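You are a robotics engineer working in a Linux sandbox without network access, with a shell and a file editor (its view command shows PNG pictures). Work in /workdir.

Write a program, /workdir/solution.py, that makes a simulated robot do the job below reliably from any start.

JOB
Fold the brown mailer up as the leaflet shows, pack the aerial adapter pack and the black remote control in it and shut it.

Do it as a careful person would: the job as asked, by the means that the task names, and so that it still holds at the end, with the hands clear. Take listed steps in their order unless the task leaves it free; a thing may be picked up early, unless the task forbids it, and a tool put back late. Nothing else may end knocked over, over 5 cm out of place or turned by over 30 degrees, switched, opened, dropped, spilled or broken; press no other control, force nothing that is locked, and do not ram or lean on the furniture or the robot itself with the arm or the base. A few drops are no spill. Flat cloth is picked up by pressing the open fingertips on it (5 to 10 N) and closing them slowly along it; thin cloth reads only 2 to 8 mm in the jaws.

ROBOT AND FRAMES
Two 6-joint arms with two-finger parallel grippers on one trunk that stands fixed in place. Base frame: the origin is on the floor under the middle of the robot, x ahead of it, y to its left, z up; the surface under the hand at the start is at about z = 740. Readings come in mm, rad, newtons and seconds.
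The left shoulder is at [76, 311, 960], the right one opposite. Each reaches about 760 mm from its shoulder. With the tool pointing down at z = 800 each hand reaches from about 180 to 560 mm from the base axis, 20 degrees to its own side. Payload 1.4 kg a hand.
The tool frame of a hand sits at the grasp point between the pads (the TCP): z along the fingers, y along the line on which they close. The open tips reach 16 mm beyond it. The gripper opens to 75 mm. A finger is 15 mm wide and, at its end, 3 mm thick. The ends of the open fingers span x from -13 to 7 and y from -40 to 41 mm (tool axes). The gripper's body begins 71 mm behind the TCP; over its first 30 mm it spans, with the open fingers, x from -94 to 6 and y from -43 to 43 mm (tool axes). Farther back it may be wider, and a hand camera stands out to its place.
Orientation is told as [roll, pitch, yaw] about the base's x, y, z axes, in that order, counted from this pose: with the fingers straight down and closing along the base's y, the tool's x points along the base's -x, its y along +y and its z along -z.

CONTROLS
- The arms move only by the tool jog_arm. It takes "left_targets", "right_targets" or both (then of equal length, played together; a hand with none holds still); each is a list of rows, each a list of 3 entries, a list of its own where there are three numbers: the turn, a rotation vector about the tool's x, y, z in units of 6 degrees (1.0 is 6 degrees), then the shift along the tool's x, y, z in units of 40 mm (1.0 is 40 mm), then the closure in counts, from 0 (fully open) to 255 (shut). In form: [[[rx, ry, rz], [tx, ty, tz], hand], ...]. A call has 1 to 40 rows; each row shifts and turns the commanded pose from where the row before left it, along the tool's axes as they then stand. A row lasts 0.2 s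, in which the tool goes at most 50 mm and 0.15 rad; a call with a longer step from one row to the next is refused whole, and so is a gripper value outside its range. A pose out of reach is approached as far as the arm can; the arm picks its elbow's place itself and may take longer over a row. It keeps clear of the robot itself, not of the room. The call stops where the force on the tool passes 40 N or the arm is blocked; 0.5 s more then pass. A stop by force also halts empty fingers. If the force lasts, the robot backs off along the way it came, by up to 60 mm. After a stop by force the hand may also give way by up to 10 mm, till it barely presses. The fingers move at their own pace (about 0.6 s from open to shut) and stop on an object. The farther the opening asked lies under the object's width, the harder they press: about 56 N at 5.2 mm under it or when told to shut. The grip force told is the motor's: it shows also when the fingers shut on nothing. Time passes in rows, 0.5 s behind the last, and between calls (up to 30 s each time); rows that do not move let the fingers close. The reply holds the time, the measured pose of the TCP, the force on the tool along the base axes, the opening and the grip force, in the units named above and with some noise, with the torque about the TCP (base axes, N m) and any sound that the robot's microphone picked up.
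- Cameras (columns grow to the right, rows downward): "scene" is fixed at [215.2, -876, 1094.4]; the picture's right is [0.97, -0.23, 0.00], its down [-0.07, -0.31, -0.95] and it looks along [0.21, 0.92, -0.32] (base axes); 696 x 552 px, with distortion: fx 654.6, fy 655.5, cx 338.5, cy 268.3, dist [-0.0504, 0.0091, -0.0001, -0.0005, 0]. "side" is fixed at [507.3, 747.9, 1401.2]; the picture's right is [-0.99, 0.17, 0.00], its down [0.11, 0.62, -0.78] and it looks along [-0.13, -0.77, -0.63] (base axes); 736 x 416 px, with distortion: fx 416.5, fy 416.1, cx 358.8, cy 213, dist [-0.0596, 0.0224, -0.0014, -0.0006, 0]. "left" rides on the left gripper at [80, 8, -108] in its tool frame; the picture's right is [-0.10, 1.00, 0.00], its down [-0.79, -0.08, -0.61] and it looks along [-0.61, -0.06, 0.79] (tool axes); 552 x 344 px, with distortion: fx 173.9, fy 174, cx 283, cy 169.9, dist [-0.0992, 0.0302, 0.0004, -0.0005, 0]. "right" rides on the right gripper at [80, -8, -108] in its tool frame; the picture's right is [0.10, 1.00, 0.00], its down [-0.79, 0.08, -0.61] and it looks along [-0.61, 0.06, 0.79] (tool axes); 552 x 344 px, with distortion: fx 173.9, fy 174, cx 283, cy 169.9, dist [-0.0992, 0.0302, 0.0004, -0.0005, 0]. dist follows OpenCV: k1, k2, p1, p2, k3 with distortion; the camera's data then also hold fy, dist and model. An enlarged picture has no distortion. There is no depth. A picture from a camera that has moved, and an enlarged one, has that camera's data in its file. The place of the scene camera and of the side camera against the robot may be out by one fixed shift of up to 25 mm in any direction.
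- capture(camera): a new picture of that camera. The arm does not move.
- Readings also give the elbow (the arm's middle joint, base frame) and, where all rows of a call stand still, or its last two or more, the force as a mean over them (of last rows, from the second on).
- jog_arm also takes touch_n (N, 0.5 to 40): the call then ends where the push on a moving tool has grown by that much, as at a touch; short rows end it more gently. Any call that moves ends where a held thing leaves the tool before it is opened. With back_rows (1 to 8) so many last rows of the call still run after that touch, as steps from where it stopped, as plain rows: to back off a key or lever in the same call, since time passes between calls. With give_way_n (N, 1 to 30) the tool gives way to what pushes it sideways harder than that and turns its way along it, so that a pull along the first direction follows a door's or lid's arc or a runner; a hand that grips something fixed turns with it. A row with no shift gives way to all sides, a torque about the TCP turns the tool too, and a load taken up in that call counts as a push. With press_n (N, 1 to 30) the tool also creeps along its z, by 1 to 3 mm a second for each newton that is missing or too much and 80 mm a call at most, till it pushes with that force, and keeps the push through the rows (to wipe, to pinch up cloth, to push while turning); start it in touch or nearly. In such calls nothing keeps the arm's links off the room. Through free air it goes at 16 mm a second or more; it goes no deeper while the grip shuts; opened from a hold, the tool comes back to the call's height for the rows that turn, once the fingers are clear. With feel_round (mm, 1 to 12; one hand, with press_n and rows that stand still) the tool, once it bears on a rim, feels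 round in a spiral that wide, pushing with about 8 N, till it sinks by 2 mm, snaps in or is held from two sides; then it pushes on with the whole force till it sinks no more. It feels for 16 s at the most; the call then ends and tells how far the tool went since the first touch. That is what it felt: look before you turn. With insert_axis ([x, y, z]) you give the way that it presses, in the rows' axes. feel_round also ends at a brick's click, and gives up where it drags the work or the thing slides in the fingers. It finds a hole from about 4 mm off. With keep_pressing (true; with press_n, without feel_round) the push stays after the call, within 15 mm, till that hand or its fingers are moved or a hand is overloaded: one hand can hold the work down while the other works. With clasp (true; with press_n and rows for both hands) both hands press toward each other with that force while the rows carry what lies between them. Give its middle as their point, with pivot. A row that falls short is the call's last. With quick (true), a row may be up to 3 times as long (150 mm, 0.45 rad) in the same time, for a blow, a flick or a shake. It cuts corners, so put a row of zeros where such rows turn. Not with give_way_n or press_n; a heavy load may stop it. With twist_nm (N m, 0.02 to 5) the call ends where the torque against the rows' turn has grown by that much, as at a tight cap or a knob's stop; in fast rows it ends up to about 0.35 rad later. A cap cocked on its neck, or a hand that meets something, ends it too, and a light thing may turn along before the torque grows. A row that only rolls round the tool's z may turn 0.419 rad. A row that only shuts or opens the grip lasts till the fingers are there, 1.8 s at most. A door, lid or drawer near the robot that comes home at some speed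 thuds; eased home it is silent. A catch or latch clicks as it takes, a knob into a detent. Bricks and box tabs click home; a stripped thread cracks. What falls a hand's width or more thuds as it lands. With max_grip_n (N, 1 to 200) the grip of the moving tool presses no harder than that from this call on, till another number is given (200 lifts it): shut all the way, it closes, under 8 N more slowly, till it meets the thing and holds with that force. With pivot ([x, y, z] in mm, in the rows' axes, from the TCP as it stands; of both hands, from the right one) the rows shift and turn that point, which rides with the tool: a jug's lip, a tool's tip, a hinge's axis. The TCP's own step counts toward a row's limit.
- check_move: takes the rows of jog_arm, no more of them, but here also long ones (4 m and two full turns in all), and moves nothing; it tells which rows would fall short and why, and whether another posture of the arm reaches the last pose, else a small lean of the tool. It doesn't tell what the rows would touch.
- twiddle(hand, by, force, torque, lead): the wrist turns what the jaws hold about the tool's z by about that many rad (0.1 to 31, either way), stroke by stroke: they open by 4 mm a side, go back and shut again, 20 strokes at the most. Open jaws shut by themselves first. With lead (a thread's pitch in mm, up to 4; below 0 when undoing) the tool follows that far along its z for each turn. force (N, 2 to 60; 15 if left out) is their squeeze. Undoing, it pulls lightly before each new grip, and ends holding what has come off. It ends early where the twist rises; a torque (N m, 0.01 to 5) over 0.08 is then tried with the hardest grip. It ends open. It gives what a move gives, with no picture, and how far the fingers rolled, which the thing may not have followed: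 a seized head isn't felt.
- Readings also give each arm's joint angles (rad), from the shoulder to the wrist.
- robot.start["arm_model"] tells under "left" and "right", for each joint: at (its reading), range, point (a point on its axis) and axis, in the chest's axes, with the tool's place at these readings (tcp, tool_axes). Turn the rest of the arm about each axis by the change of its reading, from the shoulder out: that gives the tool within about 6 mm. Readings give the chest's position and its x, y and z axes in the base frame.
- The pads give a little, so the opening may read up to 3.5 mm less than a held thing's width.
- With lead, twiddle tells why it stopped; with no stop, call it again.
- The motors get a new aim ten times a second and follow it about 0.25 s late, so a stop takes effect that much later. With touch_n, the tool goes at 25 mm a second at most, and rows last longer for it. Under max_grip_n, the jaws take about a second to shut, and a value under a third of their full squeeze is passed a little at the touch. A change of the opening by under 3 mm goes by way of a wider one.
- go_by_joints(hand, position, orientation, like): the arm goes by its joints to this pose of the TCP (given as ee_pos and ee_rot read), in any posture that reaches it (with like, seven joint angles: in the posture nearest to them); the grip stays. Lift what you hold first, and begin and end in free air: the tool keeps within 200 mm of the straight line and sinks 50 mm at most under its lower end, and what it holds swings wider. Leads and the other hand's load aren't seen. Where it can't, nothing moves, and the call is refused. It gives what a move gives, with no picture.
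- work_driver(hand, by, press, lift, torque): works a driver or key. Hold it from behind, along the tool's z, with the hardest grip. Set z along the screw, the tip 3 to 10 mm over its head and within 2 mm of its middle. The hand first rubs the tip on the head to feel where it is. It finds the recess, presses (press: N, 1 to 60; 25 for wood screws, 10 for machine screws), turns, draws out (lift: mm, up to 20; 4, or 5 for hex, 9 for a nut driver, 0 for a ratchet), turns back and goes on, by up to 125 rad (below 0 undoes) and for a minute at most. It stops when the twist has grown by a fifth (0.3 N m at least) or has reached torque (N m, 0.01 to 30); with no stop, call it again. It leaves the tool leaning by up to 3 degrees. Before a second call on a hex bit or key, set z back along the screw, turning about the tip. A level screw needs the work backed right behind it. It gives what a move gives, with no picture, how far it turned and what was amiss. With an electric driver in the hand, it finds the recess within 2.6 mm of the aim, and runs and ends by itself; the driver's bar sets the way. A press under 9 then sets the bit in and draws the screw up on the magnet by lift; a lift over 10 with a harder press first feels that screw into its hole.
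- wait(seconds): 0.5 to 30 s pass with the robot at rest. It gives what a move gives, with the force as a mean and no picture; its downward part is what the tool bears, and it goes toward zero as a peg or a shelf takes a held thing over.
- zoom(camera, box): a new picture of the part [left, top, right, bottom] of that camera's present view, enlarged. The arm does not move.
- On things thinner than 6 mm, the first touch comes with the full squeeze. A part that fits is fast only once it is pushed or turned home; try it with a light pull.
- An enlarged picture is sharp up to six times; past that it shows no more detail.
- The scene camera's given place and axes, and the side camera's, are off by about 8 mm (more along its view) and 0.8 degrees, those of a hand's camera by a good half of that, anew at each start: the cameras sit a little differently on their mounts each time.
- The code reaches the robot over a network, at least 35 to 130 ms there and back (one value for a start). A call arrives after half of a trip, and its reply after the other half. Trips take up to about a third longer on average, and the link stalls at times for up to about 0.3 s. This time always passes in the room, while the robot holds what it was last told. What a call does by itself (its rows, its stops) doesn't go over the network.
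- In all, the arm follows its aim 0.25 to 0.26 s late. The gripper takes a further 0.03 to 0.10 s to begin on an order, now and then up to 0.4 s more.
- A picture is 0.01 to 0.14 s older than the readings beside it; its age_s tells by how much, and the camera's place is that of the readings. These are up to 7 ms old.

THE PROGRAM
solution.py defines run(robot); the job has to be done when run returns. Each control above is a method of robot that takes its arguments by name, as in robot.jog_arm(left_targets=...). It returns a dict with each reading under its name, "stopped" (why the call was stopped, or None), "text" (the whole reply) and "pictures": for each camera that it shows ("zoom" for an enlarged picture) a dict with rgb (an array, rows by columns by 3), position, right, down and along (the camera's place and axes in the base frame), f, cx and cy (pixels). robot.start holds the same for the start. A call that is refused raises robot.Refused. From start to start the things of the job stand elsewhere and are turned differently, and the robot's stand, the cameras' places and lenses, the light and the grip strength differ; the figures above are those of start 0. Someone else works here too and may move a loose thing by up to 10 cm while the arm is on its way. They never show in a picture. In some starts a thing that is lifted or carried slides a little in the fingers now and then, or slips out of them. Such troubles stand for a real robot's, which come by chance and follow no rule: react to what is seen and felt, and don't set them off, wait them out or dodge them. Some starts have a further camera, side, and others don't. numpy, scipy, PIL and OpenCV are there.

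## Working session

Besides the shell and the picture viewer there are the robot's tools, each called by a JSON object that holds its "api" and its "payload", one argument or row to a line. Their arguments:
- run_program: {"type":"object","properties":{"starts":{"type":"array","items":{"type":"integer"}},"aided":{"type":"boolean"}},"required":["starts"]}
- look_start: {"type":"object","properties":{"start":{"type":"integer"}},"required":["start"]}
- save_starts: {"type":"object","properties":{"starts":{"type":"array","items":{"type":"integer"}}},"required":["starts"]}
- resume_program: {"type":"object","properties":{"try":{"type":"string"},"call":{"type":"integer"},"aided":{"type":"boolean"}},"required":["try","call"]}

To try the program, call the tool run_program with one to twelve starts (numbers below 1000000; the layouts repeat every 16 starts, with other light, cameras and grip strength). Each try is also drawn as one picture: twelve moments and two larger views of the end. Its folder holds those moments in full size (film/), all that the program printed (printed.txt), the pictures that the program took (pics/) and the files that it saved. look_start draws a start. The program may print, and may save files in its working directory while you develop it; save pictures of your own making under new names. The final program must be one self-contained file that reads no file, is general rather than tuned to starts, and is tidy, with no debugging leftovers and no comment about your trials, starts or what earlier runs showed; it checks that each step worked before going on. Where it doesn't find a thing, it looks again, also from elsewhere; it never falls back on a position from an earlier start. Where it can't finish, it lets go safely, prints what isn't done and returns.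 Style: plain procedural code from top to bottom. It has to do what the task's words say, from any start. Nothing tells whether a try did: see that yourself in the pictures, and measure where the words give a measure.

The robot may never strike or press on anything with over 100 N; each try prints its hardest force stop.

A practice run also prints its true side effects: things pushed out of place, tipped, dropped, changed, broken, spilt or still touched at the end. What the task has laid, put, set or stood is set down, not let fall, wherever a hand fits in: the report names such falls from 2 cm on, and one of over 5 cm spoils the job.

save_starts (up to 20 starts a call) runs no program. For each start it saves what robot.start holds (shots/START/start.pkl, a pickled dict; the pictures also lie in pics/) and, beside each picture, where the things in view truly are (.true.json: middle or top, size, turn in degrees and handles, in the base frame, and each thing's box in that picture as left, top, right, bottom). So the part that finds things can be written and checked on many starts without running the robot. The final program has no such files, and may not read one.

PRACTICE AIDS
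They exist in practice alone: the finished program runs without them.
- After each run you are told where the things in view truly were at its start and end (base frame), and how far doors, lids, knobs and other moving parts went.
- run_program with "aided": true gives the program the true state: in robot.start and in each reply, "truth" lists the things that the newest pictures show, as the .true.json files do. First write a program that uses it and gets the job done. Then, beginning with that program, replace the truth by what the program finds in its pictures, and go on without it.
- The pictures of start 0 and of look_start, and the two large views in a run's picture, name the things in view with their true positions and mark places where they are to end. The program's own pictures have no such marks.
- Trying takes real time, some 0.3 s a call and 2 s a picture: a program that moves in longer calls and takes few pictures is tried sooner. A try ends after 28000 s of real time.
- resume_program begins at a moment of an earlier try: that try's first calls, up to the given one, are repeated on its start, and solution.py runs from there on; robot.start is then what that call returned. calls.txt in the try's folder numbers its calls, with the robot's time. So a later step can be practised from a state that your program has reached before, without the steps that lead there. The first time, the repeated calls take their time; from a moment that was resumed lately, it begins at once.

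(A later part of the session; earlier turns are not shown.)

{"api": "run_program", "payload": {
  "starts": [112,113,114,115,116,117,118,119,120,121,122,123]
}}

```text
start 112: the program ran to its end; ended at 607 s after 272 calls; force stops 0; side effects: none; picture: runs/098_start112/film.png
truly, at the start (base frame, mm): brown mailer middle [388.0, 44.0, 741.0], turned 121.0 degrees; aerial adapter pack middle [436.0, -421.0, 750.0], turned 39.0 degrees; brown mailer inside top [385.0, 42.0, 743.0], turned 121.0 degrees; black remote control middle [423.0, 341.0, 749.0], turned -9.0 degrees; brown mailer right inner wall middle [289.0, 211.0, 741.0], turned to 0.0 degrees (shut 90.0, open 0.0); brown mailer right wall top middle [306.0, 181.0, 741.0], turned to 0.0 degrees (shut 90.0, open 0.0); brown mailer right front ear middle [404.0, 187.0, 741.0], turned to -0.0 degrees (shut 90.0, open 0.0); brown mailer right outer wall middle [324.0, 151.0, 741.0], turned to -0.0 degrees (shut 90.0, open 0.0); brown mailer left lid wing middle [292.0, -136.0, 741.0], turned to 0.0 degrees (shut 90.0, open 0.0); brown mailer right back ear middle [255.0, 98.0, 741.0], turned to 0.0 degrees (shut 90.0, open 0.0); brown mailer left back ear middle [373.0, -99.0, 741.0], turned to 0.0 degrees (shut 90.0, open 0.0); brown mailer tuck flap middle [167.0, -88.0, 741.0], turned to -0.0 degrees (shut 90.0, open 0.0)
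truly, at the end (base frame, mm): brown mailer middle [439.0, 28.0, 741.0], turned -85.0 degrees; aerial adapter pack middle [439.0, -2.0, 753.0], turned 7.0 degrees; brown mailer inside top [443.0, 28.0, 743.0], turned -85.0 degrees; brown mailer left wall top middle [432.0, 118.0, 805.0], turned to 90.1 degrees (shut 90.0, open 0.0); brown mailer left front ear middle [400.0, 115.0, 772.0], turned to 89.5 degrees (shut 90.0, open 0.0); brown mailer left outer wall middle [431.0, 121.0, 773.0], turned to 89.5 degrees (shut 90.0, open 0.0); brown mailer left inner wall middle [432.0, 114.0, 774.0], turned to 89.3 degrees (shut 90.0, open 0.0); brown mailer left lid wing middle [437.0, 105.0, 780.0], turned to 103.3 degrees (shut 90.0, open 0.0); brown mailer left back ear middle [464.0, 120.0, 772.0], turned to 89.5 degrees (shut 90.0, open 0.0); brown mailer right wall top middle [446.0, -62.0, 805.0], turned to 90.1 degrees (shut 90.0, open 0.0); brown mailer right front ear middle [414.0, -65.0, 772.0], turned to 89.5 degrees (shut 90.0, open 0.0); brown mailer right outer wall middle [447.0, -65.0, 773.0], turned to 89.5 degrees (shut 90.0, open 0.0); brown mailer right inner wall middle [446.0, -58.0, 774.0], turned to 89.2 degrees (shut 90.0, open 0.0); brown mailer right lid wing middle [449.0, -48.0, 780.0], turned to 103.2 degrees (shut 90.0, open 0.0); brown mailer lid middle [442.0, 28.0, 802.0], turned to 94.2 degrees (shut 90.0, open 0.0); brown mailer right back ear middle [479.0, -59.0, 772.0], turned to 89.5 degrees (shut 90.0, open 0.0)
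truly, parts that move: brown mailer right inner wall turns from 90 (shut) to 0 (open) degrees: 0 at the start, 0 to 111.2 on the way, 89.2 at the end; brown mailer right wall top turns from 90 (shut) to 0 (open) degrees: 0 at the start, 0 to 90.9 on the way, 90.1 at the end; brown mailer right front ear turns from 90 (shut) to 0 (open) degrees: -0 at the start, -29 to 172 on the way, 89.5 at the end; brown mailer right outer wall turns from 90 (shut) to 0 (open) degrees: -0 at the start, -0 to 90 on the way, 89.5 at the end; brown mailer left lid wing turns from 90 (shut) to 0 (open) degrees: 0 at the start, -0.1 to 172 on the way, 103.3 at the end; brown mailer right back ear turns from 90 (shut) to 0 (open) degrees: 0 at the start, -74 to 172 on the way, 89.5 at the end; brown mailer left back ear turns from 90 (shut) to 0 (open) degrees: 0 at the start, -74 to 172 on the way, 89.5 at the end; brown mailer tuck flap turns from 90 (shut) to 0 (open) degrees: -0 at the start, -0 to 115.2 on the way, 85.1 at the end
The mailer is folded, packed and shut.

start 113: the program ran to its end; ended at 636 s after 274 calls; force stops 0; side effects: none; picture: runs/098_start113/film.png
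truly, at the start (base frame, mm): brown mailer middle [410.0, -27.0, 741.0], turned -64.0 degrees; aerial adapter pack middle [354.0, -286.0, 750.0], turned -69.0 degrees; brown mailer inside top [413.0, -25.0, 743.0], turned -64.0 degrees; black remote control middle [441.0, 231.0, 749.0], turned 148.0 degrees; brown mailer left wall top middle [341.0, 118.0, 741.0], turned to 0.0 degrees (shut 90.0, open 0.0); brown mailer left outer wall middle [356.0, 86.0, 741.0], turned to -0.0 degrees (shut 90.0, open 0.0); brown mailer left inner wall middle [326.0, 149.0, 741.0], turned to 0.0 degrees (shut 90.0, open 0.0); brown mailer left front ear middle [282.0, 40.0, 741.0], turned to -0.0 degrees (shut 90.0, open 0.0); brown mailer left back ear middle [438.0, 115.0, 741.0], turned to 0.0 degrees (shut 90.0, open 0.0); brown mailer front wall middle [330.0, -64.0, 741.0], turned to 0.0 degrees (shut 90.0, open 0.0); brown mailer back wall middle [489.0, 11.0, 741.0], turned to -0.0 degrees (shut 90.0, open 0.0); brown mailer left lid wing middle [522.0, 144.0, 741.0], turned to 0.0 degrees (shut 90.0, open 0.0); brown mailer lid middle [567.0, 49.0, 741.0], turned to -0.0 degrees (shut 90.0, open 0.0); brown mailer right front ear middle [381.0, -168.0, 741.0], turned to -0.0 degrees (shut 90.0, open 0.0); brown mailer right outer wall middle [463.0, -139.0, 741.0], turned to -0.0 degrees (shut 90.0, open 0.0); brown mailer right back ear middle [537.0, -93.0, 741.0], turned to 0.0 degrees (shut 90.0, open 0.0)
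truly, at the end (base frame, mm): brown mailer middle [443.0, 31.0, 741.0], turned -86.0 degrees; aerial adapter pack middle [447.0, 4.0, 753.0], turned 5.0 degrees; brown mailer inside top [447.0, 31.0, 743.0], turned -86.0 degrees; black remote control middle [446.0, 69.0, 752.0], turned 92.0 degrees; brown mailer left wall top middle [437.0, 121.0, 805.0], turned to 89.6 degrees (shut 90.0, open 0.0); brown mailer left front ear middle [405.0, 119.0, 772.0], turned to 89.5 degrees (shut 90.0, open 0.0); brown mailer left outer wall middle [436.0, 124.0, 773.0], turned to 89.6 degrees (shut 90.0, open 0.0); brown mailer left inner wall middle [437.0, 117.0, 774.0], turned to 89.7 degrees (shut 90.0, open 0.0); brown mailer left lid wing middle [439.0, 108.0, 780.0], turned to 103.3 degrees (shut 90.0, open 0.0); brown mailer left back ear middle [468.0, 123.0, 772.0], turned to 89.5 degrees (shut 90.0, open 0.0); brown mailer right wall top middle [449.0, -59.0, 805.0], turned to 90.0 degrees (shut 90.0, open 0.0); brown mailer right front ear middle [417.0, -61.0, 772.0], turned to 89.5 degrees (shut 90.0, open 0.0); brown mailer right outer wall middle [449.0, -62.0, 773.0], turned to 89.6 degrees (shut 90.0, open 0.0); brown mailer right inner wall middle [448.0, -55.0, 774.0], turned to 89.4 degrees (shut 90.0, open 0.0); brown mailer lid middle [444.0, 31.0, 802.0], turned to 92.1 degrees (shut 90.0, open 0.0); brown mailer right lid wing middle [450.0, -45.0, 780.0], turned to 103.1 degrees (shut 90.0, open 0.0)
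truly, parts that move: brown mailer left wall top turns from 90 (shut) to 0 (open) degrees: 0 at the start, -0.1 to 90.9 on the way, 89.6 at the end; brown mailer left outer wall turns from 90 (shut) to 0 (open) degrees: -0 at the start, -0 to 90.1 on the way, 89.6 at the end; brown mailer left inner wall turns from 90 (shut) to 0 (open) degrees: 0 at the start, -0.1 to 110.7 on the way, 89.7 at the end; brown mailer left front ear turns from 90 (shut) to 0 (open) degrees: -0 at the start, -29 to 172 on the way, 89.5 at the end; brown mailer left back ear turns from 90 (shut) to 0 (open) degrees: 0 at the start, -70.7 to 172 on the way, 89.5 at the end; brown mailer front wall turns from 90 (shut) to 0 (open) degrees: 0 at the start, 0 to 149.6 on the way, 88.8 at the end; brown mailer back wall turns from 90 (shut) to 0 (open) degrees: -0 at the start, -0 to 159 on the way, 90.3 at the end; brown mailer left lid wing turns from 90 (shut) to 0 (open) degrees: 0 at the start, 0 to 172 on the way, 103.3 at the end
The mailer is folded, packed and shut.

start 114: the program ran to its end; ended at 622 s after 277 calls; force stops 0; side effects: none; picture: runs/098_start114/film.png
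truly, at the start (base frame, mm): brown mailer middle [319.0, 28.0, 741.0], turned -71.0 degrees; aerial adapter pack middle [335.0, -336.0, 750.0], turned -42.0 degrees; brown mailer inside top [323.0, 29.0, 743.0], turned -71.0 degrees; black remote control middle [403.0, 321.0, 749.0], turned -102.0 degrees; brown mailer right inner wall middle [384.0, -156.0, 741.0], turned to 0.0 degrees (shut 90.0, open 0.0); brown mailer right wall top middle [372.0, -123.0, 741.0], turned to 0.0 degrees (shut 90.0, open 0.0); brown mailer left outer wall middle [278.0, 146.0, 741.0], turned to -0.0 degrees (shut 90.0, open 0.0); brown mailer right outer wall middle [361.0, -90.0, 741.0], turned to -0.0 degrees (shut 90.0, open 0.0); brown mailer left wall top middle [267.0, 178.0, 741.0], turned to 0.0 degrees (shut 90.0, open 0.0); brown mailer left back ear middle [363.0, 165.0, 741.0], turned to 0.0 degrees (shut 90.0, open 0.0); brown mailer right front ear middle [276.0, -110.0, 741.0], turned to -0.0 degrees (shut 90.0, open 0.0); brown mailer left inner wall middle [255.0, 211.0, 741.0], turned to 0.0 degrees (shut 90.0, open 0.0); brown mailer left front ear middle [200.0, 107.0, 741.0], turned to -0.0 degrees (shut 90.0, open 0.0); brown mailer back wall middle [403.0, 57.0, 741.0], turned to -0.0 degrees (shut 90.0, open 0.0); brown mailer right back ear middle [439.0, -52.0, 741.0], turned to 0.0 degrees (shut 90.0, open 0.0); brown mailer front wall middle [237.0, -1.0, 741.0], turned to 0.0 degrees (shut 90.0, open 0.0)
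truly, at the end (base frame, mm): brown mailer middle [444.0, 40.0, 741.0], turned -83.0 degrees; aerial adapter pack middle [446.0, 11.0, 753.0], turned 7.0 degrees; brown mailer inside top [448.0, 41.0, 743.0], turned -83.0 degrees; black remote control middle [442.0, 73.0, 752.0], turned -83.0 degrees; brown mailer left wall top middle [433.0, 130.0, 805.0], turned to 90.0 degrees (shut 90.0, open 0.0); brown mailer left front ear middle [401.0, 126.0, 772.0], turned to 89.5 degrees (shut 90.0, open 0.0); brown mailer left outer wall middle [433.0, 133.0, 773.0], turned to 89.6 degrees (shut 90.0, open 0.0); brown mailer left inner wall middle [434.0, 126.0, 774.0], turned to 89.4 degrees (shut 90.0, open 0.0); brown mailer left lid wing middle [436.0, 116.0, 780.0], turned to 103.3 degrees (shut 90.0, open 0.0); brown mailer left back ear middle [464.0, 133.0, 771.0], turned to 89.5 degrees (shut 90.0, open 0.0); brown mailer right wall top middle [455.0, -49.0, 804.0], turned to 90.7 degrees (shut 90.0, open 0.0); brown mailer lid middle [445.0, 40.0, 802.0], turned to 92.0 degrees (shut 90.0, open 0.0); brown mailer right outer wall middle [455.0, -53.0, 773.0], turned to 89.6 degrees (shut 90.0, open 0.0); brown mailer front wall middle [387.0, 33.0, 773.0], turned to 89.2 degrees (shut 90.0, open 0.0); brown mailer tuck flap middle [391.0, 34.0, 772.0], turned to 87.5 degrees (shut 90.0, open 0.0); brown mailer right inner wall middle [454.0, -46.0, 773.0], turned to 88.6 degrees (shut 90.0, open 0.0)
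truly, parts that move: brown mailer right inner wall turns from 90 (shut) to 0 (open) degrees: 0 at the start, 0 to 111 on the way, 88.6 at the end; brown mailer right wall top turns from 90 (shut) to 0 (open) degrees: 0 at the start, 0 to 91.3 on the way, 90.7 at the end; brown mailer left outer wall turns from 90 (shut) to 0 (open) degrees: -0 at the start, -0 to 90.4 on the way, 89.6 at the end; brown mailer right outer wall turns from 90 (shut) to 0 (open) degrees: -0 at the start, -0 to 90.3 on the way, 89.6 at the end; brown mailer left wall top turns from 90 (shut) to 0 (open) degrees: 0 at the start, 0 to 91.5 on the way, 90 at the end; brown mailer left back ear turns from 90 (shut) to 0 (open) degrees: 0 at the start, -74.2 to 172 on the way, 89.5 at the end; brown mailer right front ear turns from 90 (shut) to 0 (open) degrees: -0 at the start, -30.2 to 172 on the way, 89.5 at the end; brown mailer left inner wall turns from 90 (shut) to 0 (open) degrees: 0 at the start, 0 to 111.2 on the way, 89.4 at the end
The mailer is folded, packed and shut.

start 115: the program ran to its end; ended at 623 s after 278 calls; force stops 1, the hardest at 42 N; side effects: none; picture: runs/098_start115/film.png
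truly, at the start (base frame, mm): brown mailer middle [461.0, -92.0, 741.0], turned 106.0 degrees; aerial adapter pack middle [422.0, -440.0, 750.0], turned -89.0 degrees; brown mailer inside top [458.0, -93.0, 743.0], turned 106.0 degrees; black remote control middle [381.0, 302.0, 749.0], turned -77.0 degrees; brown mailer right lid wing middle [264.0, -39.0, 741.0], turned to 0.0 degrees (shut 90.0, open 0.0); brown mailer right back ear middle [346.0, -5.0, 741.0], turned to 0.0 degrees (shut 90.0, open 0.0); brown mailer right inner wall middle [408.0, 95.0, 741.0], turned to 0.0 degrees (shut 90.0, open 0.0); brown mailer right wall top middle [417.0, 62.0, 741.0], turned to 0.0 degrees (shut 90.0, open 0.0); brown mailer right outer wall middle [427.0, 28.0, 741.0], turned to -0.0 degrees (shut 90.0, open 0.0); brown mailer lid middle [294.0, -140.0, 741.0], turned to -0.0 degrees (shut 90.0, open 0.0); brown mailer back wall middle [377.0, -116.0, 741.0], turned to -0.0 degrees (shut 90.0, open 0.0); brown mailer tuck flap middle [214.0, -163.0, 741.0], turned to -0.0 degrees (shut 90.0, open 0.0); brown mailer right front ear middle [513.0, 43.0, 741.0], turned to -0.0 degrees (shut 90.0, open 0.0); brown mailer left lid wing middle [322.0, -241.0, 741.0], turned to 0.0 degrees (shut 90.0, open 0.0); brown mailer front wall middle [546.0, -68.0, 741.0], turned to 0.0 degrees (shut 90.0, open 0.0); brown mailer left back ear middle [410.0, -226.0, 741.0], turned to 0.0 degrees (shut 90.0, open 0.0)
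truly, at the end (base frame, mm): brown mailer middle [451.0, 45.0, 741.0], turned -85.0 degrees; aerial adapter pack middle [451.0, 13.0, 753.0], turned 7.0 degrees; brown mailer inside top [455.0, 46.0, 743.0], turned -85.0 degrees; black remote control middle [446.0, 78.0, 752.0], turned -83.0 degrees; brown mailer left wall top middle [442.0, 135.0, 805.0], turned to 90.2 degrees (shut 90.0, open 0.0); brown mailer left front ear middle [410.0, 132.0, 773.0], turned to 89.5 degrees (shut 90.0, open 0.0); brown mailer left outer wall middle [442.0, 138.0, 773.0], turned to 89.6 degrees (shut 90.0, open 0.0); brown mailer left inner wall middle [443.0, 131.0, 774.0], turned to 89.2 degrees (shut 90.0, open 0.0); brown mailer left lid wing middle [445.0, 122.0, 780.0], turned to 103.3 degrees (shut 90.0, open 0.0); brown mailer left back ear middle [474.0, 138.0, 771.0], turned to 89.5 degrees (shut 90.0, open 0.0); brown mailer right wall top middle [459.0, -45.0, 805.0], turned to 88.5 degrees (shut 90.0, open 0.0); brown mailer right front ear middle [426.0, -48.0, 773.0], turned to 89.5 degrees (shut 90.0, open 0.0); brown mailer lid middle [452.0, 45.0, 802.0], turned to 92.0 degrees (shut 90.0, open 0.0); brown mailer right outer wall middle [459.0, -48.0, 773.0], turned to 89.6 degrees (shut 90.0, open 0.0); brown mailer right inner wall middle [459.0, -41.0, 774.0], turned to 90.8 degrees (shut 90.0, open 0.0); brown mailer front wall middle [393.0, 40.0, 773.0], turned to 87.3 degrees (shut 90.0, open 0.0)
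truly, parts that move: brown mailer right lid wing turns from 90 (shut) to 0 (open) degrees: 0 at the start, -0.4 to 172 on the way, 103.1 at the end; brown mailer right back ear turns from 90 (shut) to 0 (open) degrees: 0 at the start, -77.4 to 172 on the way, 89.5 at the end; brown mailer right inner wall turns from 90 (shut) to 0 (open) degrees: 0 at the start, 0 to 111.9 on the way, 90.8 at the end; brown mailer right wall top turns from 90 (shut) to 0 (open) degrees: 0 at the start, -0.2 to 89.7 on the way, 88.5 at the end; brown mailer right outer wall turns from 90 (shut) to 0 (open) degrees: -0 at the start, -0.1 to 90.4 on the way, 89.6 at the end; brown mailer lid turns from 90 (shut) to 0 (open) degrees: -0 at the start, -25.4 to 92 on the way, 92 at the end; brown mailer back wall turns from 90 (shut) to 0 (open) degrees: -0 at the start, -0 to 161 on the way, 90.4 at the end; brown mailer tuck flap turns from 90 (shut) to 0 (open) degrees: -0 at the start, -0 to 115.2 on the way, 87.5 at the end
The mailer is folded, packed and shut.

start 116: the program ran to its end; ended at 607 s after 270 calls; force stops 0; side effects: none; picture: runs/098_start116/film.png
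truly, at the start (base frame, mm): brown mailer middle [427.0, 4.0, 741.0], turned -137.0 degrees; aerial adapter pack middle [338.0, -267.0, 750.0], turned -152.0 degrees; brown mailer inside top [430.0, 1.0, 743.0], turned -137.0 degrees; black remote control middle [282.0, 410.0, 749.0], turned -28.0 degrees; brown mailer left front ear middle [452.0, 146.0, 741.0], turned to -0.0 degrees (shut 90.0, open 0.0); brown mailer front wall middle [367.0, 68.0, 741.0], turned to 0.0 degrees (shut 90.0, open 0.0); brown mailer left outer wall middle [518.0, 89.0, 741.0], turned to -0.0 degrees (shut 90.0, open 0.0); brown mailer left wall top middle [544.0, 113.0, 741.0], turned to 0.0 degrees (shut 90.0, open 0.0); brown mailer right front ear middle [284.0, -12.0, 741.0], turned to -0.0 degrees (shut 90.0, open 0.0); brown mailer left inner wall middle [569.0, 137.0, 741.0], turned to 0.0 degrees (shut 90.0, open 0.0); brown mailer right outer wall middle [336.0, -82.0, 741.0], turned to -0.0 degrees (shut 90.0, open 0.0); brown mailer left back ear middle [570.0, 19.0, 741.0], turned to 0.0 degrees (shut 90.0, open 0.0); brown mailer back wall middle [488.0, -60.0, 741.0], turned to -0.0 degrees (shut 90.0, open 0.0); brown mailer right wall top middle [311.0, -106.0, 741.0], turned to 0.0 degrees (shut 90.0, open 0.0); brown mailer right inner wall middle [286.0, -129.0, 741.0], turned to 0.0 degrees (shut 90.0, open 0.0); brown mailer right back ear middle [403.0, -138.0, 741.0], turned to 0.0 degrees (shut 90.0, open 0.0)
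truly, at the end (base frame, mm): brown mailer middle [442.0, 31.0, 741.0], turned -84.0 degrees; brown mailer inside top [446.0, 31.0, 743.0], turned -84.0 degrees; black remote control middle [439.0, 63.0, 752.0], turned -85.0 degrees; brown mailer left wall top middle [433.0, 121.0, 805.0], turned to 90.1 degrees (shut 90.0, open 0.0); brown mailer left front ear middle [401.0, 118.0, 772.0], turned to 89.5 degrees (shut 90.0, open 0.0); brown mailer left outer wall middle [433.0, 124.0, 773.0], turned to 89.6 degrees (shut 90.0, open 0.0); brown mailer left inner wall middle [434.0, 117.0, 774.0], turned to 89.2 degrees (shut 90.0, open 0.0); brown mailer left lid wing middle [437.0, 108.0, 780.0], turned to 103.3 degrees (shut 90.0, open 0.0); brown mailer left back ear middle [464.0, 124.0, 772.0], turned to 89.5 degrees (shut 90.0, open 0.0); brown mailer right wall top middle [451.0, -59.0, 805.0], turned to 89.8 degrees (shut 90.0, open 0.0); brown mailer right front ear middle [419.0, -62.0, 772.0], turned to 89.5 degrees (shut 90.0, open 0.0); brown mailer right outer wall middle [451.0, -62.0, 773.0], turned to 89.6 degrees (shut 90.0, open 0.0); brown mailer right inner wall middle [450.0, -55.0, 774.0], turned to 89.6 degrees (shut 90.0, open 0.0); brown mailer lid middle [443.0, 31.0, 802.0], turned to 92.3 degrees (shut 90.0, open 0.0); brown mailer right lid wing middle [451.0, -45.0, 780.0], turned to 103.2 degrees (shut 90.0, open 0.0); brown mailer right back ear middle [482.0, -56.0, 772.0], turned to 89.5 degrees (shut 90.0, open 0.0)
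truly, parts that move: brown mailer left front ear turns from 90 (shut) to 0 (open) degrees: -0 at the start, -30.6 to 172 on the way, 89.5 at the end; brown mailer front wall turns from 90 (shut) to 0 (open) degrees: 0 at the start, 0 to 150 on the way, 88.5 at the end; brown mailer left outer wall turns from 90 (shut) to 0 (open) degrees: -0 at the start, -0 to 90.2 on the way, 89.6 at the end; brown mailer left wall top turns from 90 (shut) to 0 (open) degrees: 0 at the start, 0 to 91.2 on the way, 90.1 at the end; brown mailer right front ear turns from 90 (shut) to 0 (open) degrees: -0 at the start, -30.6 to 172 on the way, 89.5 at the end; brown mailer left inner wall turns from 90 (shut) to 0 (open) degrees: 0 at the start, 0 to 105.6 on the way, 89.2 at the end; brown mailer right outer wall turns from 90 (shut) to 0 (open) degrees: -0 at the start, -0 to 90 on the way, 89.6 at the end; brown mailer left back ear turns from 90 (shut) to 0 (open) degrees: 0 at the start, -72.5 to 172 on the way, 89.5 at the end
The mailer is folded, packed and shut.

start 117: the program ran to its end; ended at 609 s after 262 calls; force stops 1, the hardest at 42 N; side effects: none; picture: runs/098_start117/film.png
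truly, at the start (base frame, mm): brown mailer middle [462.0, -77.0, 741.0], turned 151.0 degrees; aerial adapter pack middle [400.0, -526.0, 750.0], turned 163.0 degrees; brown mailer inside top [460.0, -81.0, 743.0], turned 151.0 degrees; black remote control middle [489.0, 159.0, 749.0], turned 107.0 degrees; brown mailer right inner wall middle [293.0, 18.0, 741.0], turned to 0.0 degrees (shut 90.0, open 0.0); brown mailer lid middle [377.0, -229.0, 741.0], turned to -0.0 degrees (shut 90.0, open 0.0); brown mailer tuck flap middle [336.0, -301.0, 741.0], turned to -0.0 degrees (shut 90.0, open 0.0); brown mailer right wall top middle [323.0, 1.0, 741.0], turned to 0.0 degrees (shut 90.0, open 0.0); brown mailer left lid wing middle [468.0, -281.0, 741.0], turned to 0.0 degrees (shut 90.0, open 0.0); brown mailer right outer wall middle [353.0, -16.0, 741.0], turned to -0.0 degrees (shut 90.0, open 0.0); brown mailer right lid wing middle [285.0, -178.0, 741.0], turned to 0.0 degrees (shut 90.0, open 0.0); brown mailer back wall middle [419.0, -154.0, 741.0], turned to -0.0 degrees (shut 90.0, open 0.0); brown mailer right front ear middle [405.0, 55.0, 741.0], turned to -0.0 degrees (shut 90.0, open 0.0); brown mailer right back ear middle [320.0, -96.0, 741.0], turned to 0.0 degrees (shut 90.0, open 0.0); brown mailer left back ear middle [520.0, -209.0, 741.0], turned to 0.0 degrees (shut 90.0, open 0.0); brown mailer front wall middle [505.0, -1.0, 741.0], turned to 0.0 degrees (shut 90.0, open 0.0)
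truly, at the end (base frame, mm): brown mailer middle [442.0, 46.0, 741.0], turned -86.0 degrees; aerial adapter pack middle [447.0, 17.0, 753.0], turned -175.0 degrees; brown mailer inside top [446.0, 46.0, 743.0], turned -86.0 degrees; black remote control middle [442.0, 76.0, 752.0], turned 92.0 degrees; brown mailer left wall top middle [436.0, 136.0, 805.0], turned to 90.3 degrees (shut 90.0, open 0.0); brown mailer left front ear middle [405.0, 134.0, 772.0], turned to 89.5 degrees (shut 90.0, open 0.0); brown mailer left outer wall middle [436.0, 139.0, 773.0], turned to 89.6 degrees (shut 90.0, open 0.0); brown mailer left inner wall middle [437.0, 132.0, 773.0], turned to 89.0 degrees (shut 90.0, open 0.0); brown mailer left lid wing middle [439.0, 123.0, 780.0], turned to 103.3 degrees (shut 90.0, open 0.0); brown mailer left back ear middle [468.0, 138.0, 772.0], turned to 89.5 degrees (shut 90.0, open 0.0); brown mailer right wall top middle [448.0, -44.0, 805.0], turned to 88.6 degrees (shut 90.0, open 0.0); brown mailer lid middle [443.0, 46.0, 802.0], turned to 92.1 degrees (shut 90.0, open 0.0); brown mailer right front ear middle [416.0, -46.0, 772.0], turned to 89.5 degrees (shut 90.0, open 0.0); brown mailer right outer wall middle [448.0, -47.0, 773.0], turned to 89.6 degrees (shut 90.0, open 0.0); brown mailer front wall middle [385.0, 42.0, 773.0], turned to 89.1 degrees (shut 90.0, open 0.0); brown mailer tuck flap middle [389.0, 43.0, 772.0], turned to 87.4 degrees (shut 90.0, open 0.0)
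truly, parts that move: brown mailer right inner wall turns from 90 (shut) to 0 (open) degrees: 0 at the start, 0 to 111.5 on the way, 90.7 at the end; brown mailer lid turns from 90 (shut) to 0 (open) degrees: -0 at the start, -23.8 to 92.2 on the way, 92.1 at the end; brown mailer tuck flap turns from 90 (shut) to 0 (open) degrees: -0 at the start, -0 to 113.4 on the way, 87.4 at the end; brown mailer right wall top turns from 90 (shut) to 0 (open) degrees: 0 at the start, 0 to 89.4 on the way, 88.6 at the end; brown mailer left lid wing turns from 90 (shut) to 0 (open) degrees: 0 at the start, 0 to 172 on the way, 103.3 at the end; brown mailer right outer wall turns from 90 (shut) to 0 (open) degrees: -0 at the start, -0 to 90.2 on the way, 89.6 at the end; brown mailer right lid wing turns from 90 (shut) to 0 (open) degrees: 0 at the start, 0 to 172 on the way, 103.1 at the end; brown mailer back wall turns from 90 (shut) to 0 (open) degrees: -0 at the start, -0 to 160 on the way, 90.3 at the end
The mailer is folded, packed and shut.

start 118: the program ran to its end; ended at 623 s after 278 calls; force stops 0; side effects: none; picture: runs/098_start118/film.png
truly, at the start (base frame, mm): brown mailer middle [345.0, -54.0, 741.0], turned -180.0 degrees; aerial adapter pack middle [312.0, -479.0, 750.0], turned 7.0 degrees; brown mailer inside top [345.0, -58.0, 743.0], turned -180.0 degrees; black remote control middle [257.0, 230.0, 749.0], turned -63.0 degrees; brown mailer right front ear middle [230.0, 32.0, 741.0], turned to -0.0 degrees (shut 90.0, open 0.0); brown mailer front wall middle [344.0, 34.0, 741.0], turned to 0.0 degrees (shut 90.0, open 0.0); brown mailer right outer wall middle [220.0, -55.0, 741.0], turned to -0.0 degrees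 (shut 90.0, open 0.0); brown mailer right wall top middle [185.0, -55.0, 741.0], turned to -0.0 degrees (shut 90.0, open 0.0); brown mailer lid middle [346.0, -228.0, 741.0], turned to -0.0 degrees (shut 90.0, open 0.0); brown mailer back wall middle [346.0, -142.0, 741.0], turned to -0.0 degrees (shut 90.0, open 0.0); brown mailer right inner wall middle [151.0, -55.0, 741.0], turned to -0.0 degrees (shut 90.0, open 0.0); brown mailer right lid wing middle [241.0, -229.0, 741.0], turned to 0.0 degrees (shut 90.0, open 0.0); brown mailer tuck flap middle [347.0, -311.0, 741.0], turned to -0.0 degrees (shut 90.0, open 0.0); brown mailer right back ear middle [231.0, -141.0, 741.0], turned to 0.0 degrees (shut 90.0, open 0.0); brown mailer left lid wing middle [451.0, -228.0, 741.0], turned to 0.0 degrees (shut 90.0, open 0.0); brown mailer left back ear middle [461.0, -140.0, 741.0], turned to 0.0 degrees (shut 90.0, open 0.0)
truly, at the end (base frame, mm): brown mailer middle [448.0, 46.0, 741.0], turned -82.0 degrees; aerial adapter pack middle [454.0, 19.0, 753.0], turned 9.0 degrees; brown mailer inside top [452.0, 47.0, 743.0], turned -82.0 degrees; black remote control middle [447.0, 80.0, 752.0], turned -83.0 degrees; brown mailer left wall top middle [436.0, 135.0, 805.0], turned to 89.7 degrees (shut 90.0, open 0.0); brown mailer left front ear middle [404.0, 131.0, 772.0], turned to 89.5 degrees (shut 90.0, open 0.0); brown mailer left outer wall middle [435.0, 139.0, 773.0], turned to 89.6 degrees (shut 90.0, open 0.0); brown mailer left inner wall middle [436.0, 132.0, 774.0], turned to 89.7 degrees (shut 90.0, open 0.0); brown mailer left lid wing middle [439.0, 122.0, 780.0], turned to 103.2 degrees (shut 90.0, open 0.0); brown mailer left back ear middle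 [467.0, 139.0, 771.0], turned to 89.5 degrees (shut 90.0, open 0.0); brown mailer right wall top middle [460.0, -43.0, 805.0], turned to 89.4 degrees (shut 90.0, open 0.0); brown mailer lid middle [449.0, 46.0, 802.0], turned to 91.7 degrees (shut 90.0, open 0.0); brown mailer right front ear middle [428.0, -47.0, 772.0], turned to 89.5 degrees (shut 90.0, open 0.0); brown mailer right outer wall middle [460.0, -47.0, 773.0], turned to 89.6 degrees (shut 90.0, open 0.0); brown mailer front wall middle [391.0, 39.0, 773.0], turned to 89.5 degrees (shut 90.0, open 0.0); brown mailer tuck flap middle [395.0, 39.0, 772.0], turned to 87.8 degrees (shut 90.0, open 0.0)
truly, parts that move: brown mailer right front ear turns from 90 (shut) to 0 (open) degrees: -0 at the start, -38.7 to 172 on the way, 89.5 at the end; brown mailer front wall turns from 90 (shut) to 0 (open) degrees: 0 at the start, -0.3 to 152.4 on the way, 89.5 at the end; brown mailer right outer wall turns from 90 (shut) to 0 (open) degrees: -0 at the start, -0 to 90.4 on the way, 89.6 at the end; brown mailer right wall top turns from 90 (shut) to 0 (open) degrees: -0 at the start, -0.1 to 90.7 on the way, 89.4 at the end; brown mailer lid turns from 90 (shut) to 0 (open) degrees: -0 at the start, -24.4 to 91.8 on the way, 91.7 at the end; brown mailer back wall turns from 90 (shut) to 0 (open) degrees: -0 at the start, -0 to 160.8 on the way, 90.7 at the end; brown mailer right inner wall turns from 90 (shut) to 0 (open) degrees: -0 at the start, -0 to 111.6 on the way, 89.9 at the end; brown mailer right lid wing turns from 90 (shut) to 0 (open) degrees: 0 at the start, 0 to 172 on the way, 103.1 at the end
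The mailer is folded, packed and shut.

start 119: the program ran to its end; ended at 610 s after 275 calls; force stops 0; side effects: none; picture: runs/098_start119/film.png
truly, at the start (base frame, mm): brown mailer middle [383.0, 13.0, 741.0], turned -144.0 degrees; aerial adapter pack middle [301.0, -244.0, 750.0], turned -54.0 degrees; brown mailer inside top [386.0, 10.0, 743.0], turned -144.0 degrees; black remote control middle [293.0, 221.0, 749.0], turned -148.0 degrees; brown mailer front wall middle [332.0, 85.0, 741.0], turned to 0.0 degrees (shut 90.0, open 0.0); brown mailer right back ear middle [340.0, -124.0, 741.0], turned to 0.0 degrees (shut 90.0, open 0.0); brown mailer right wall top middle [253.0, -80.0, 741.0], turned to 0.0 degrees (shut 90.0, open 0.0); brown mailer right outer wall middle [281.0, -59.0, 741.0], turned to -0.0 degrees (shut 90.0, open 0.0); brown mailer right inner wall middle [225.0, -99.0, 741.0], turned to 0.0 degrees (shut 90.0, open 0.0); brown mailer left front ear middle [426.0, 151.0, 741.0], turned to -0.0 degrees (shut 90.0, open 0.0); brown mailer right lid wing middle [399.0, -190.0, 741.0], turned to 0.0 degrees (shut 90.0, open 0.0); brown mailer right front ear middle [239.0, 17.0, 741.0], turned to -0.0 degrees (shut 90.0, open 0.0); brown mailer back wall middle [434.0, -58.0, 741.0], turned to -0.0 degrees (shut 90.0, open 0.0); brown mailer left outer wall middle [485.0, 86.0, 741.0], turned to -0.0 degrees (shut 90.0, open 0.0); brown mailer lid middle [485.0, -129.0, 741.0], turned to -0.0 degrees (shut 90.0, open 0.0); brown mailer left wall top middle [513.0, 106.0, 741.0], turned to 0.0 degrees (shut 90.0, open 0.0)
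truly, at the end (base frame, mm): brown mailer middle [442.0, 35.0, 741.0], turned -84.0 degrees; brown mailer inside top [446.0, 35.0, 743.0], turned -84.0 degrees; black remote control middle [441.0, 68.0, 752.0], turned -84.0 degrees; brown mailer left wall top middle [434.0, 125.0, 805.0], turned to 89.3 degrees (shut 90.0, open 0.0); brown mailer left front ear middle [401.0, 121.0, 772.0], turned to 89.5 degrees (shut 90.0, open 0.0); brown mailer left outer wall middle [433.0, 128.0, 773.0], turned to 89.5 degrees (shut 90.0, open 0.0); brown mailer left inner wall middle [434.0, 121.0, 774.0], turned to 90.1 degrees (shut 90.0, open 0.0); brown mailer left lid wing middle [440.0, 112.0, 780.0], turned to 103.3 degrees (shut 90.0, open 0.0); brown mailer left back ear middle [466.0, 128.0, 773.0], turned to 89.5 degrees (shut 90.0, open 0.0); brown mailer right wall top middle [451.0, -55.0, 805.0], turned to 89.5 degrees (shut 90.0, open 0.0); brown mailer right front ear middle [419.0, -58.0, 772.0], turned to 89.5 degrees (shut 90.0, open 0.0); brown mailer right outer wall middle [451.0, -58.0, 773.0], turned to 89.5 degrees (shut 90.0, open 0.0); brown mailer lid middle [447.0, 35.0, 802.0], turned to 95.3 degrees (shut 90.0, open 0.0); brown mailer right inner wall middle [451.0, -51.0, 774.0], turned to 89.8 degrees (shut 90.0, open 0.0); brown mailer right lid wing middle [455.0, -41.0, 779.0], turned to 103.2 degrees (shut 90.0, open 0.0); brown mailer right back ear middle [484.0, -52.0, 773.0], turned to 89.5 degrees (shut 90.0, open 0.0)
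truly, parts that move: brown mailer front wall turns from 90 (shut) to 0 (open) degrees: 0 at the start, 0 to 150.2 on the way, 88 at the end; brown mailer right back ear turns from 90 (shut) to 0 (open) degrees: 0 at the start, -75.1 to 172 on the way, 89.5 at the end; brown mailer right wall top turns from 90 (shut) to 0 (open) degrees: 0 at the start, 0 to 90.8 on the way, 89.5 at the end; brown mailer right outer wall turns from 90 (shut) to 0 (open) degrees: -0 at the start, -0 to 90.4 on the way, 89.5 at the end; brown mailer right inner wall turns from 90 (shut) to 0 (open) degrees: 0 at the start, 0 to 111.1 on the way, 89.8 at the end; brown mailer left front ear turns from 90 (shut) to 0 (open) degrees: -0 at the start, -31.1 to 172 on the way, 89.5 at the end; brown mailer right lid wing turns from 90 (shut) to 0 (open) degrees: 0 at the start, -0.2 to 172 on the way, 103.2 at the end; brown mailer right front ear turns from 90 (shut) to 0 (open) degrees: -0 at the start, -31.1 to 172 on the way, 89.5 at the end
The mailer is folded, packed and shut.

start 120: the program ran to its end; ended at 619 s after 283 calls; force stops 0; side effects: none; picture: runs/098_start120/film.png
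truly, at the start (base frame, mm): brown mailer middle [386.0, -33.0, 741.0], turned 15.0 degrees; aerial adapter pack middle [444.0, -325.0, 750.0], turned -4.0 degrees; brown mailer inside top [385.0, -30.0, 743.0], turned 15.0 degrees; black remote control middle [373.0, 340.0, 749.0], turned -91.0 degrees; brown mailer left lid wing middle [238.0, 107.0, 741.0], turned to 0.0 degrees (shut 90.0, open 0.0); brown mailer left back ear middle [252.0, 20.0, 741.0], turned to 0.0 degrees (shut 90.0, open 0.0); brown mailer lid middle [340.0, 135.0, 741.0], turned to -0.0 degrees (shut 90.0, open 0.0); brown mailer back wall middle [363.0, 52.0, 741.0], turned to -0.0 degrees (shut 90.0, open 0.0); brown mailer left outer wall middle [265.0, -66.0, 741.0], turned to -0.0 degrees (shut 90.0, open 0.0); brown mailer tuck flap middle [318.0, 215.0, 741.0], turned to -0.0 degrees (shut 90.0, open 0.0); brown mailer left wall top middle [232.0, -76.0, 741.0], turned to 0.0 degrees (shut 90.0, open 0.0); brown mailer left inner wall middle [199.0, -85.0, 741.0], turned to 0.0 degrees (shut 90.0, open 0.0); brown mailer right lid wing middle [441.0, 163.0, 741.0], turned to 0.0 degrees (shut 90.0, open 0.0); brown mailer right back ear middle [474.0, 81.0, 741.0], turned to 0.0 degrees (shut 90.0, open 0.0); brown mailer left front ear middle [298.0, -147.0, 741.0], turned to -0.0 degrees (shut 90.0, open 0.0); brown mailer front wall middle [409.0, -118.0, 741.0], turned to 0.0 degrees (shut 90.0, open 0.0)
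truly, at the end (base frame, mm): brown mailer middle [445.0, 30.0, 741.0], turned -85.0 degrees; aerial adapter pack middle [451.0, 3.0, 753.0], turned 6.0 degrees; brown mailer inside top [449.0, 31.0, 743.0], turned -85.0 degrees; black remote control middle [447.0, 65.0, 752.0], turned -86.0 degrees; brown mailer left wall top middle [437.0, 120.0, 805.0], turned to 89.9 degrees (shut 90.0, open 0.0); brown mailer left front ear middle [405.0, 118.0, 772.0], turned to 89.5 degrees (shut 90.0, open 0.0); brown mailer left outer wall middle [437.0, 124.0, 773.0], turned to 89.6 degrees (shut 90.0, open 0.0); brown mailer left inner wall middle [438.0, 116.0, 774.0], turned to 89.5 degrees (shut 90.0, open 0.0); brown mailer left lid wing middle [440.0, 107.0, 780.0], turned to 103.3 degrees (shut 90.0, open 0.0); brown mailer left back ear middle [468.0, 123.0, 771.0], turned to 89.5 degrees (shut 90.0, open 0.0); brown mailer right wall top middle [452.0, -60.0, 805.0], turned to 89.7 degrees (shut 90.0, open 0.0); brown mailer right front ear middle [420.0, -62.0, 772.0], turned to 89.5 degrees (shut 90.0, open 0.0); brown mailer right outer wall middle [453.0, -63.0, 773.0], turned to 89.6 degrees (shut 90.0, open 0.0); brown mailer lid middle [446.0, 30.0, 802.0], turned to 91.7 degrees (shut 90.0, open 0.0); brown mailer right inner wall middle [452.0, -56.0, 774.0], turned to 89.6 degrees (shut 90.0, open 0.0); brown mailer right lid wing middle [453.0, -46.0, 780.0], turned to 103.1 degrees (shut 90.0, open 0.0)
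truly, parts that move: brown mailer left lid wing turns from 90 (shut) to 0 (open) degrees: 0 at the start, 0 to 172 on the way, 103.3 at the end; brown mailer left back ear turns from 90 (shut) to 0 (open) degrees: 0 at the start, -73.9 to 172 on the way, 89.5 at the end; brown mailer lid turns from 90 (shut) to 0 (open) degrees: -0 at the start, -23.2 to 91.7 on the way, 91.7 at the end; brown mailer back wall turns from 90 (shut) to 0 (open) degrees: -0 at the start, -0 to 159.9 on the way, 90.7 at the end; brown mailer left outer wall turns from 90 (shut) to 0 (open) degrees: -0 at the start, -0 to 90.1 on the way, 89.6 at the end; brown mailer tuck flap turns from 90 (shut) to 0 (open) degrees: -0 at the start, -0 to 115.2 on the way, 87.9 at the end; brown mailer left wall top turns from 90 (shut) to 0 (open) degrees: 0 at the start, 0 to 90.6 on the way, 89.9 at the end; brown mailer left inner wall turns from 90 (shut) to 0 (open) degrees: 0 at the start, 0 to 105.3 on the way, 89.5 at the end
The mailer is folded, packed and shut.

start 121: the program ran to its end; ended at 654 s after 288 calls; force stops 0; side effects: none; picture: runs/098_start121/film.png
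truly, at the start (base frame, mm): brown mailer middle [336.0, -96.0, 741.0], turned -43.0 degrees; aerial adapter pack middle [240.0, -448.0, 750.0], turned -156.0 degrees; brown mailer inside top [339.0, -93.0, 743.0], turned -43.0 degrees; black remote control middle [331.0, 259.0, 749.0], turned 31.0 degrees; brown mailer left outer wall middle [245.0, -10.0, 741.0], turned to -0.0 degrees (shut 90.0, open 0.0); brown mailer left back ear middle [312.0, 46.0, 741.0], turned to 0.0 degrees (shut 90.0, open 0.0); brown mailer left wall top middle [220.0, 14.0, 741.0], turned to 0.0 degrees (shut 90.0, open 0.0); brown mailer left inner wall middle [195.0, 37.0, 741.0], turned to 0.0 degrees (shut 90.0, open 0.0); brown mailer right front ear middle [360.0, -238.0, 741.0], turned to -0.0 degrees (shut 90.0, open 0.0); brown mailer front wall middle [276.0, -160.0, 741.0], turned to 0.0 degrees (shut 90.0, open 0.0); brown mailer left front ear middle [193.0, -80.0, 741.0], turned to -0.0 degrees (shut 90.0, open 0.0); brown mailer back wall middle [397.0, -32.0, 741.0], turned to -0.0 degrees (shut 90.0, open 0.0); brown mailer left lid wing middle [380.0, 103.0, 741.0], turned to 0.0 degrees (shut 90.0, open 0.0); brown mailer right outer wall middle [427.0, -182.0, 741.0], turned to -0.0 degrees (shut 90.0, open 0.0); brown mailer right wall top middle [452.0, -206.0, 741.0], turned to 0.0 degrees (shut 90.0, open 0.0); brown mailer lid middle [456.0, 30.0, 741.0], turned to -0.0 degrees (shut 90.0, open 0.0)
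truly, at the end (base frame, mm): brown mailer middle [449.0, 45.0, 741.0], turned -85.0 degrees; aerial adapter pack middle [452.0, 15.0, 753.0], turned -175.0 degrees; black remote control middle [447.0, 78.0, 752.0], turned 94.0 degrees; brown mailer left wall top middle [441.0, 135.0, 804.0], turned to 90.9 degrees (shut 90.0, open 0.0); brown mailer left front ear middle [409.0, 132.0, 772.0], turned to 89.5 degrees (shut 90.0, open 0.0); brown mailer left outer wall middle [440.0, 138.0, 773.0], turned to 89.6 degrees (shut 90.0, open 0.0); brown mailer left inner wall middle [441.0, 131.0, 773.0], turned to 88.5 degrees (shut 90.0, open 0.0); brown mailer left lid wing middle [443.0, 121.0, 780.0], turned to 103.3 degrees (shut 90.0, open 0.0); brown mailer left back ear middle [471.0, 137.0, 771.0], turned to 89.5 degrees (shut 90.0, open 0.0); brown mailer right wall top middle [457.0, -45.0, 804.0], turned to 91.0 degrees (shut 90.0, open 0.0); brown mailer lid middle [449.0, 45.0, 802.0], turned to 91.3 degrees (shut 90.0, open 0.0); brown mailer right front ear middle [425.0, -48.0, 772.0], turned to 89.5 degrees (shut 90.0, open 0.0); brown mailer right outer wall middle [457.0, -48.0, 773.0], turned to 89.6 degrees (shut 90.0, open 0.0); brown mailer right inner wall middle [456.0, -41.0, 773.0], turned to 88.4 degrees (shut 90.0, open 0.0); brown mailer front wall middle [392.0, 40.0, 773.0], turned to 88.7 degrees (shut 90.0, open 0.0); brown mailer tuck flap middle [395.0, 40.0, 772.0], turned to 88.3 degrees (shut 90.0, open 0.0)
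truly, parts that move: brown mailer left outer wall turns from 90 (shut) to 0 (open) degrees: -0 at the start, -0 to 90.5 on the way, 89.6 at the end; brown mailer left back ear turns from 90 (shut) to 0 (open) degrees: 0 at the start, -74 to 172 on the way, 89.5 at the end; brown mailer left wall top turns from 90 (shut) to 0 (open) degrees: 0 at the start, 0 to 92.2 on the way, 90.9 at the end; brown mailer left inner wall turns from 90 (shut) to 0 (open) degrees: 0 at the start, 0 to 110.8 on the way, 88.5 at the end; brown mailer right front ear turns from 90 (shut) to 0 (open) degrees: -0 at the start, -36.9 to 172 on the way, 89.5 at the end; brown mailer front wall turns from 90 (shut) to 0 (open) degrees: 0 at the start, 0 to 152 on the way, 88.7 at the end; brown mailer left front ear turns from 90 (shut) to 0 (open) degrees: -0 at the start, -36.9 to 172 on the way, 89.5 at the end; brown mailer back wall turns from 90 (shut) to 0 (open) degrees: -0 at the start, -0 to 159.9 on the way, 91.1 at the end
The mailer is folded, packed and shut.

start 122: the program ran to its end; ended at 661 s after 295 calls; force stops 0; side effects: none; picture: runs/098_start122/film.png
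truly, at the start (base frame, mm): brown mailer middle [457.0, -85.0, 741.0], turned -66.0 degrees; aerial adapter pack middle [386.0, -381.0, 750.0], turned -29.0 degrees; brown mailer inside top [461.0, -83.0, 743.0], turned -66.0 degrees; black remote control middle [559.0, 201.0, 749.0], turned -6.0 degrees; brown mailer right front ear middle [426.0, -225.0, 741.0], turned to -0.0 degrees (shut 90.0, open 0.0); brown mailer front wall middle [377.0, -121.0, 741.0], turned to 0.0 degrees (shut 90.0, open 0.0); brown mailer right outer wall middle [509.0, -199.0, 741.0], turned to -0.0 degrees (shut 90.0, open 0.0); brown mailer right wall top middle [523.0, -231.0, 741.0], turned to 0.0 degrees (shut 90.0, open 0.0); brown mailer right inner wall middle [537.0, -262.0, 741.0], turned to 0.0 degrees (shut 90.0, open 0.0); brown mailer left front ear middle [331.0, -16.0, 741.0], turned to -0.0 degrees (shut 90.0, open 0.0); brown mailer right back ear middle [583.0, -154.0, 741.0], turned to 0.0 degrees (shut 90.0, open 0.0); brown mailer back wall middle [537.0, -49.0, 741.0], turned to -0.0 degrees (shut 90.0, open 0.0); brown mailer left outer wall middle [406.0, 29.0, 741.0], turned to -0.0 degrees (shut 90.0, open 0.0); brown mailer left inner wall middle [377.0, 92.0, 741.0], turned to 0.0 degrees (shut 90.0, open 0.0); brown mailer left wall top middle [391.0, 61.0, 741.0], turned to 0.0 degrees (shut 90.0, open 0.0); brown mailer right lid wing middle [660.0, -109.0, 741.0], turned to 0.0 degrees (shut 90.0, open 0.0)
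truly, at the end (base frame, mm): brown mailer middle [443.0, 33.0, 741.0], turned -83.0 degrees; aerial adapter pack middle [448.0, 4.0, 753.0], turned 9.0 degrees; brown mailer inside top [447.0, 34.0, 743.0], turned -83.0 degrees; black remote control middle [443.0, 67.0, 752.0], turned 97.0 degrees; brown mailer left wall top middle [432.0, 123.0, 805.0], turned to 88.6 degrees (shut 90.0, open 0.0); brown mailer left front ear middle [401.0, 119.0, 772.0], turned to 89.5 degrees (shut 90.0, open 0.0); brown mailer left outer wall middle [432.0, 126.0, 773.0], turned to 89.6 degrees (shut 90.0, open 0.0); brown mailer left inner wall middle [433.0, 119.0, 774.0], turned to 90.7 degrees (shut 90.0, open 0.0); brown mailer left lid wing middle [436.0, 109.0, 780.0], turned to 103.3 degrees (shut 90.0, open 0.0); brown mailer left back ear middle [463.0, 126.0, 771.0], turned to 89.5 degrees (shut 90.0, open 0.0); brown mailer right wall top middle [454.0, -56.0, 805.0], turned to 89.7 degrees (shut 90.0, open 0.0); brown mailer right front ear middle [422.0, -60.0, 772.0], turned to 89.5 degrees (shut 90.0, open 0.0); brown mailer lid middle [445.0, 33.0, 802.0], turned to 92.1 degrees (shut 90.0, open 0.0); brown mailer right outer wall middle [455.0, -60.0, 773.0], turned to 89.6 degrees (shut 90.0, open 0.0); brown mailer right inner wall middle [454.0, -53.0, 774.0], turned to 89.7 degrees (shut 90.0, open 0.0); brown mailer right lid wing middle [454.0, -43.0, 780.0], turned to 103.1 degrees (shut 90.0, open 0.0)
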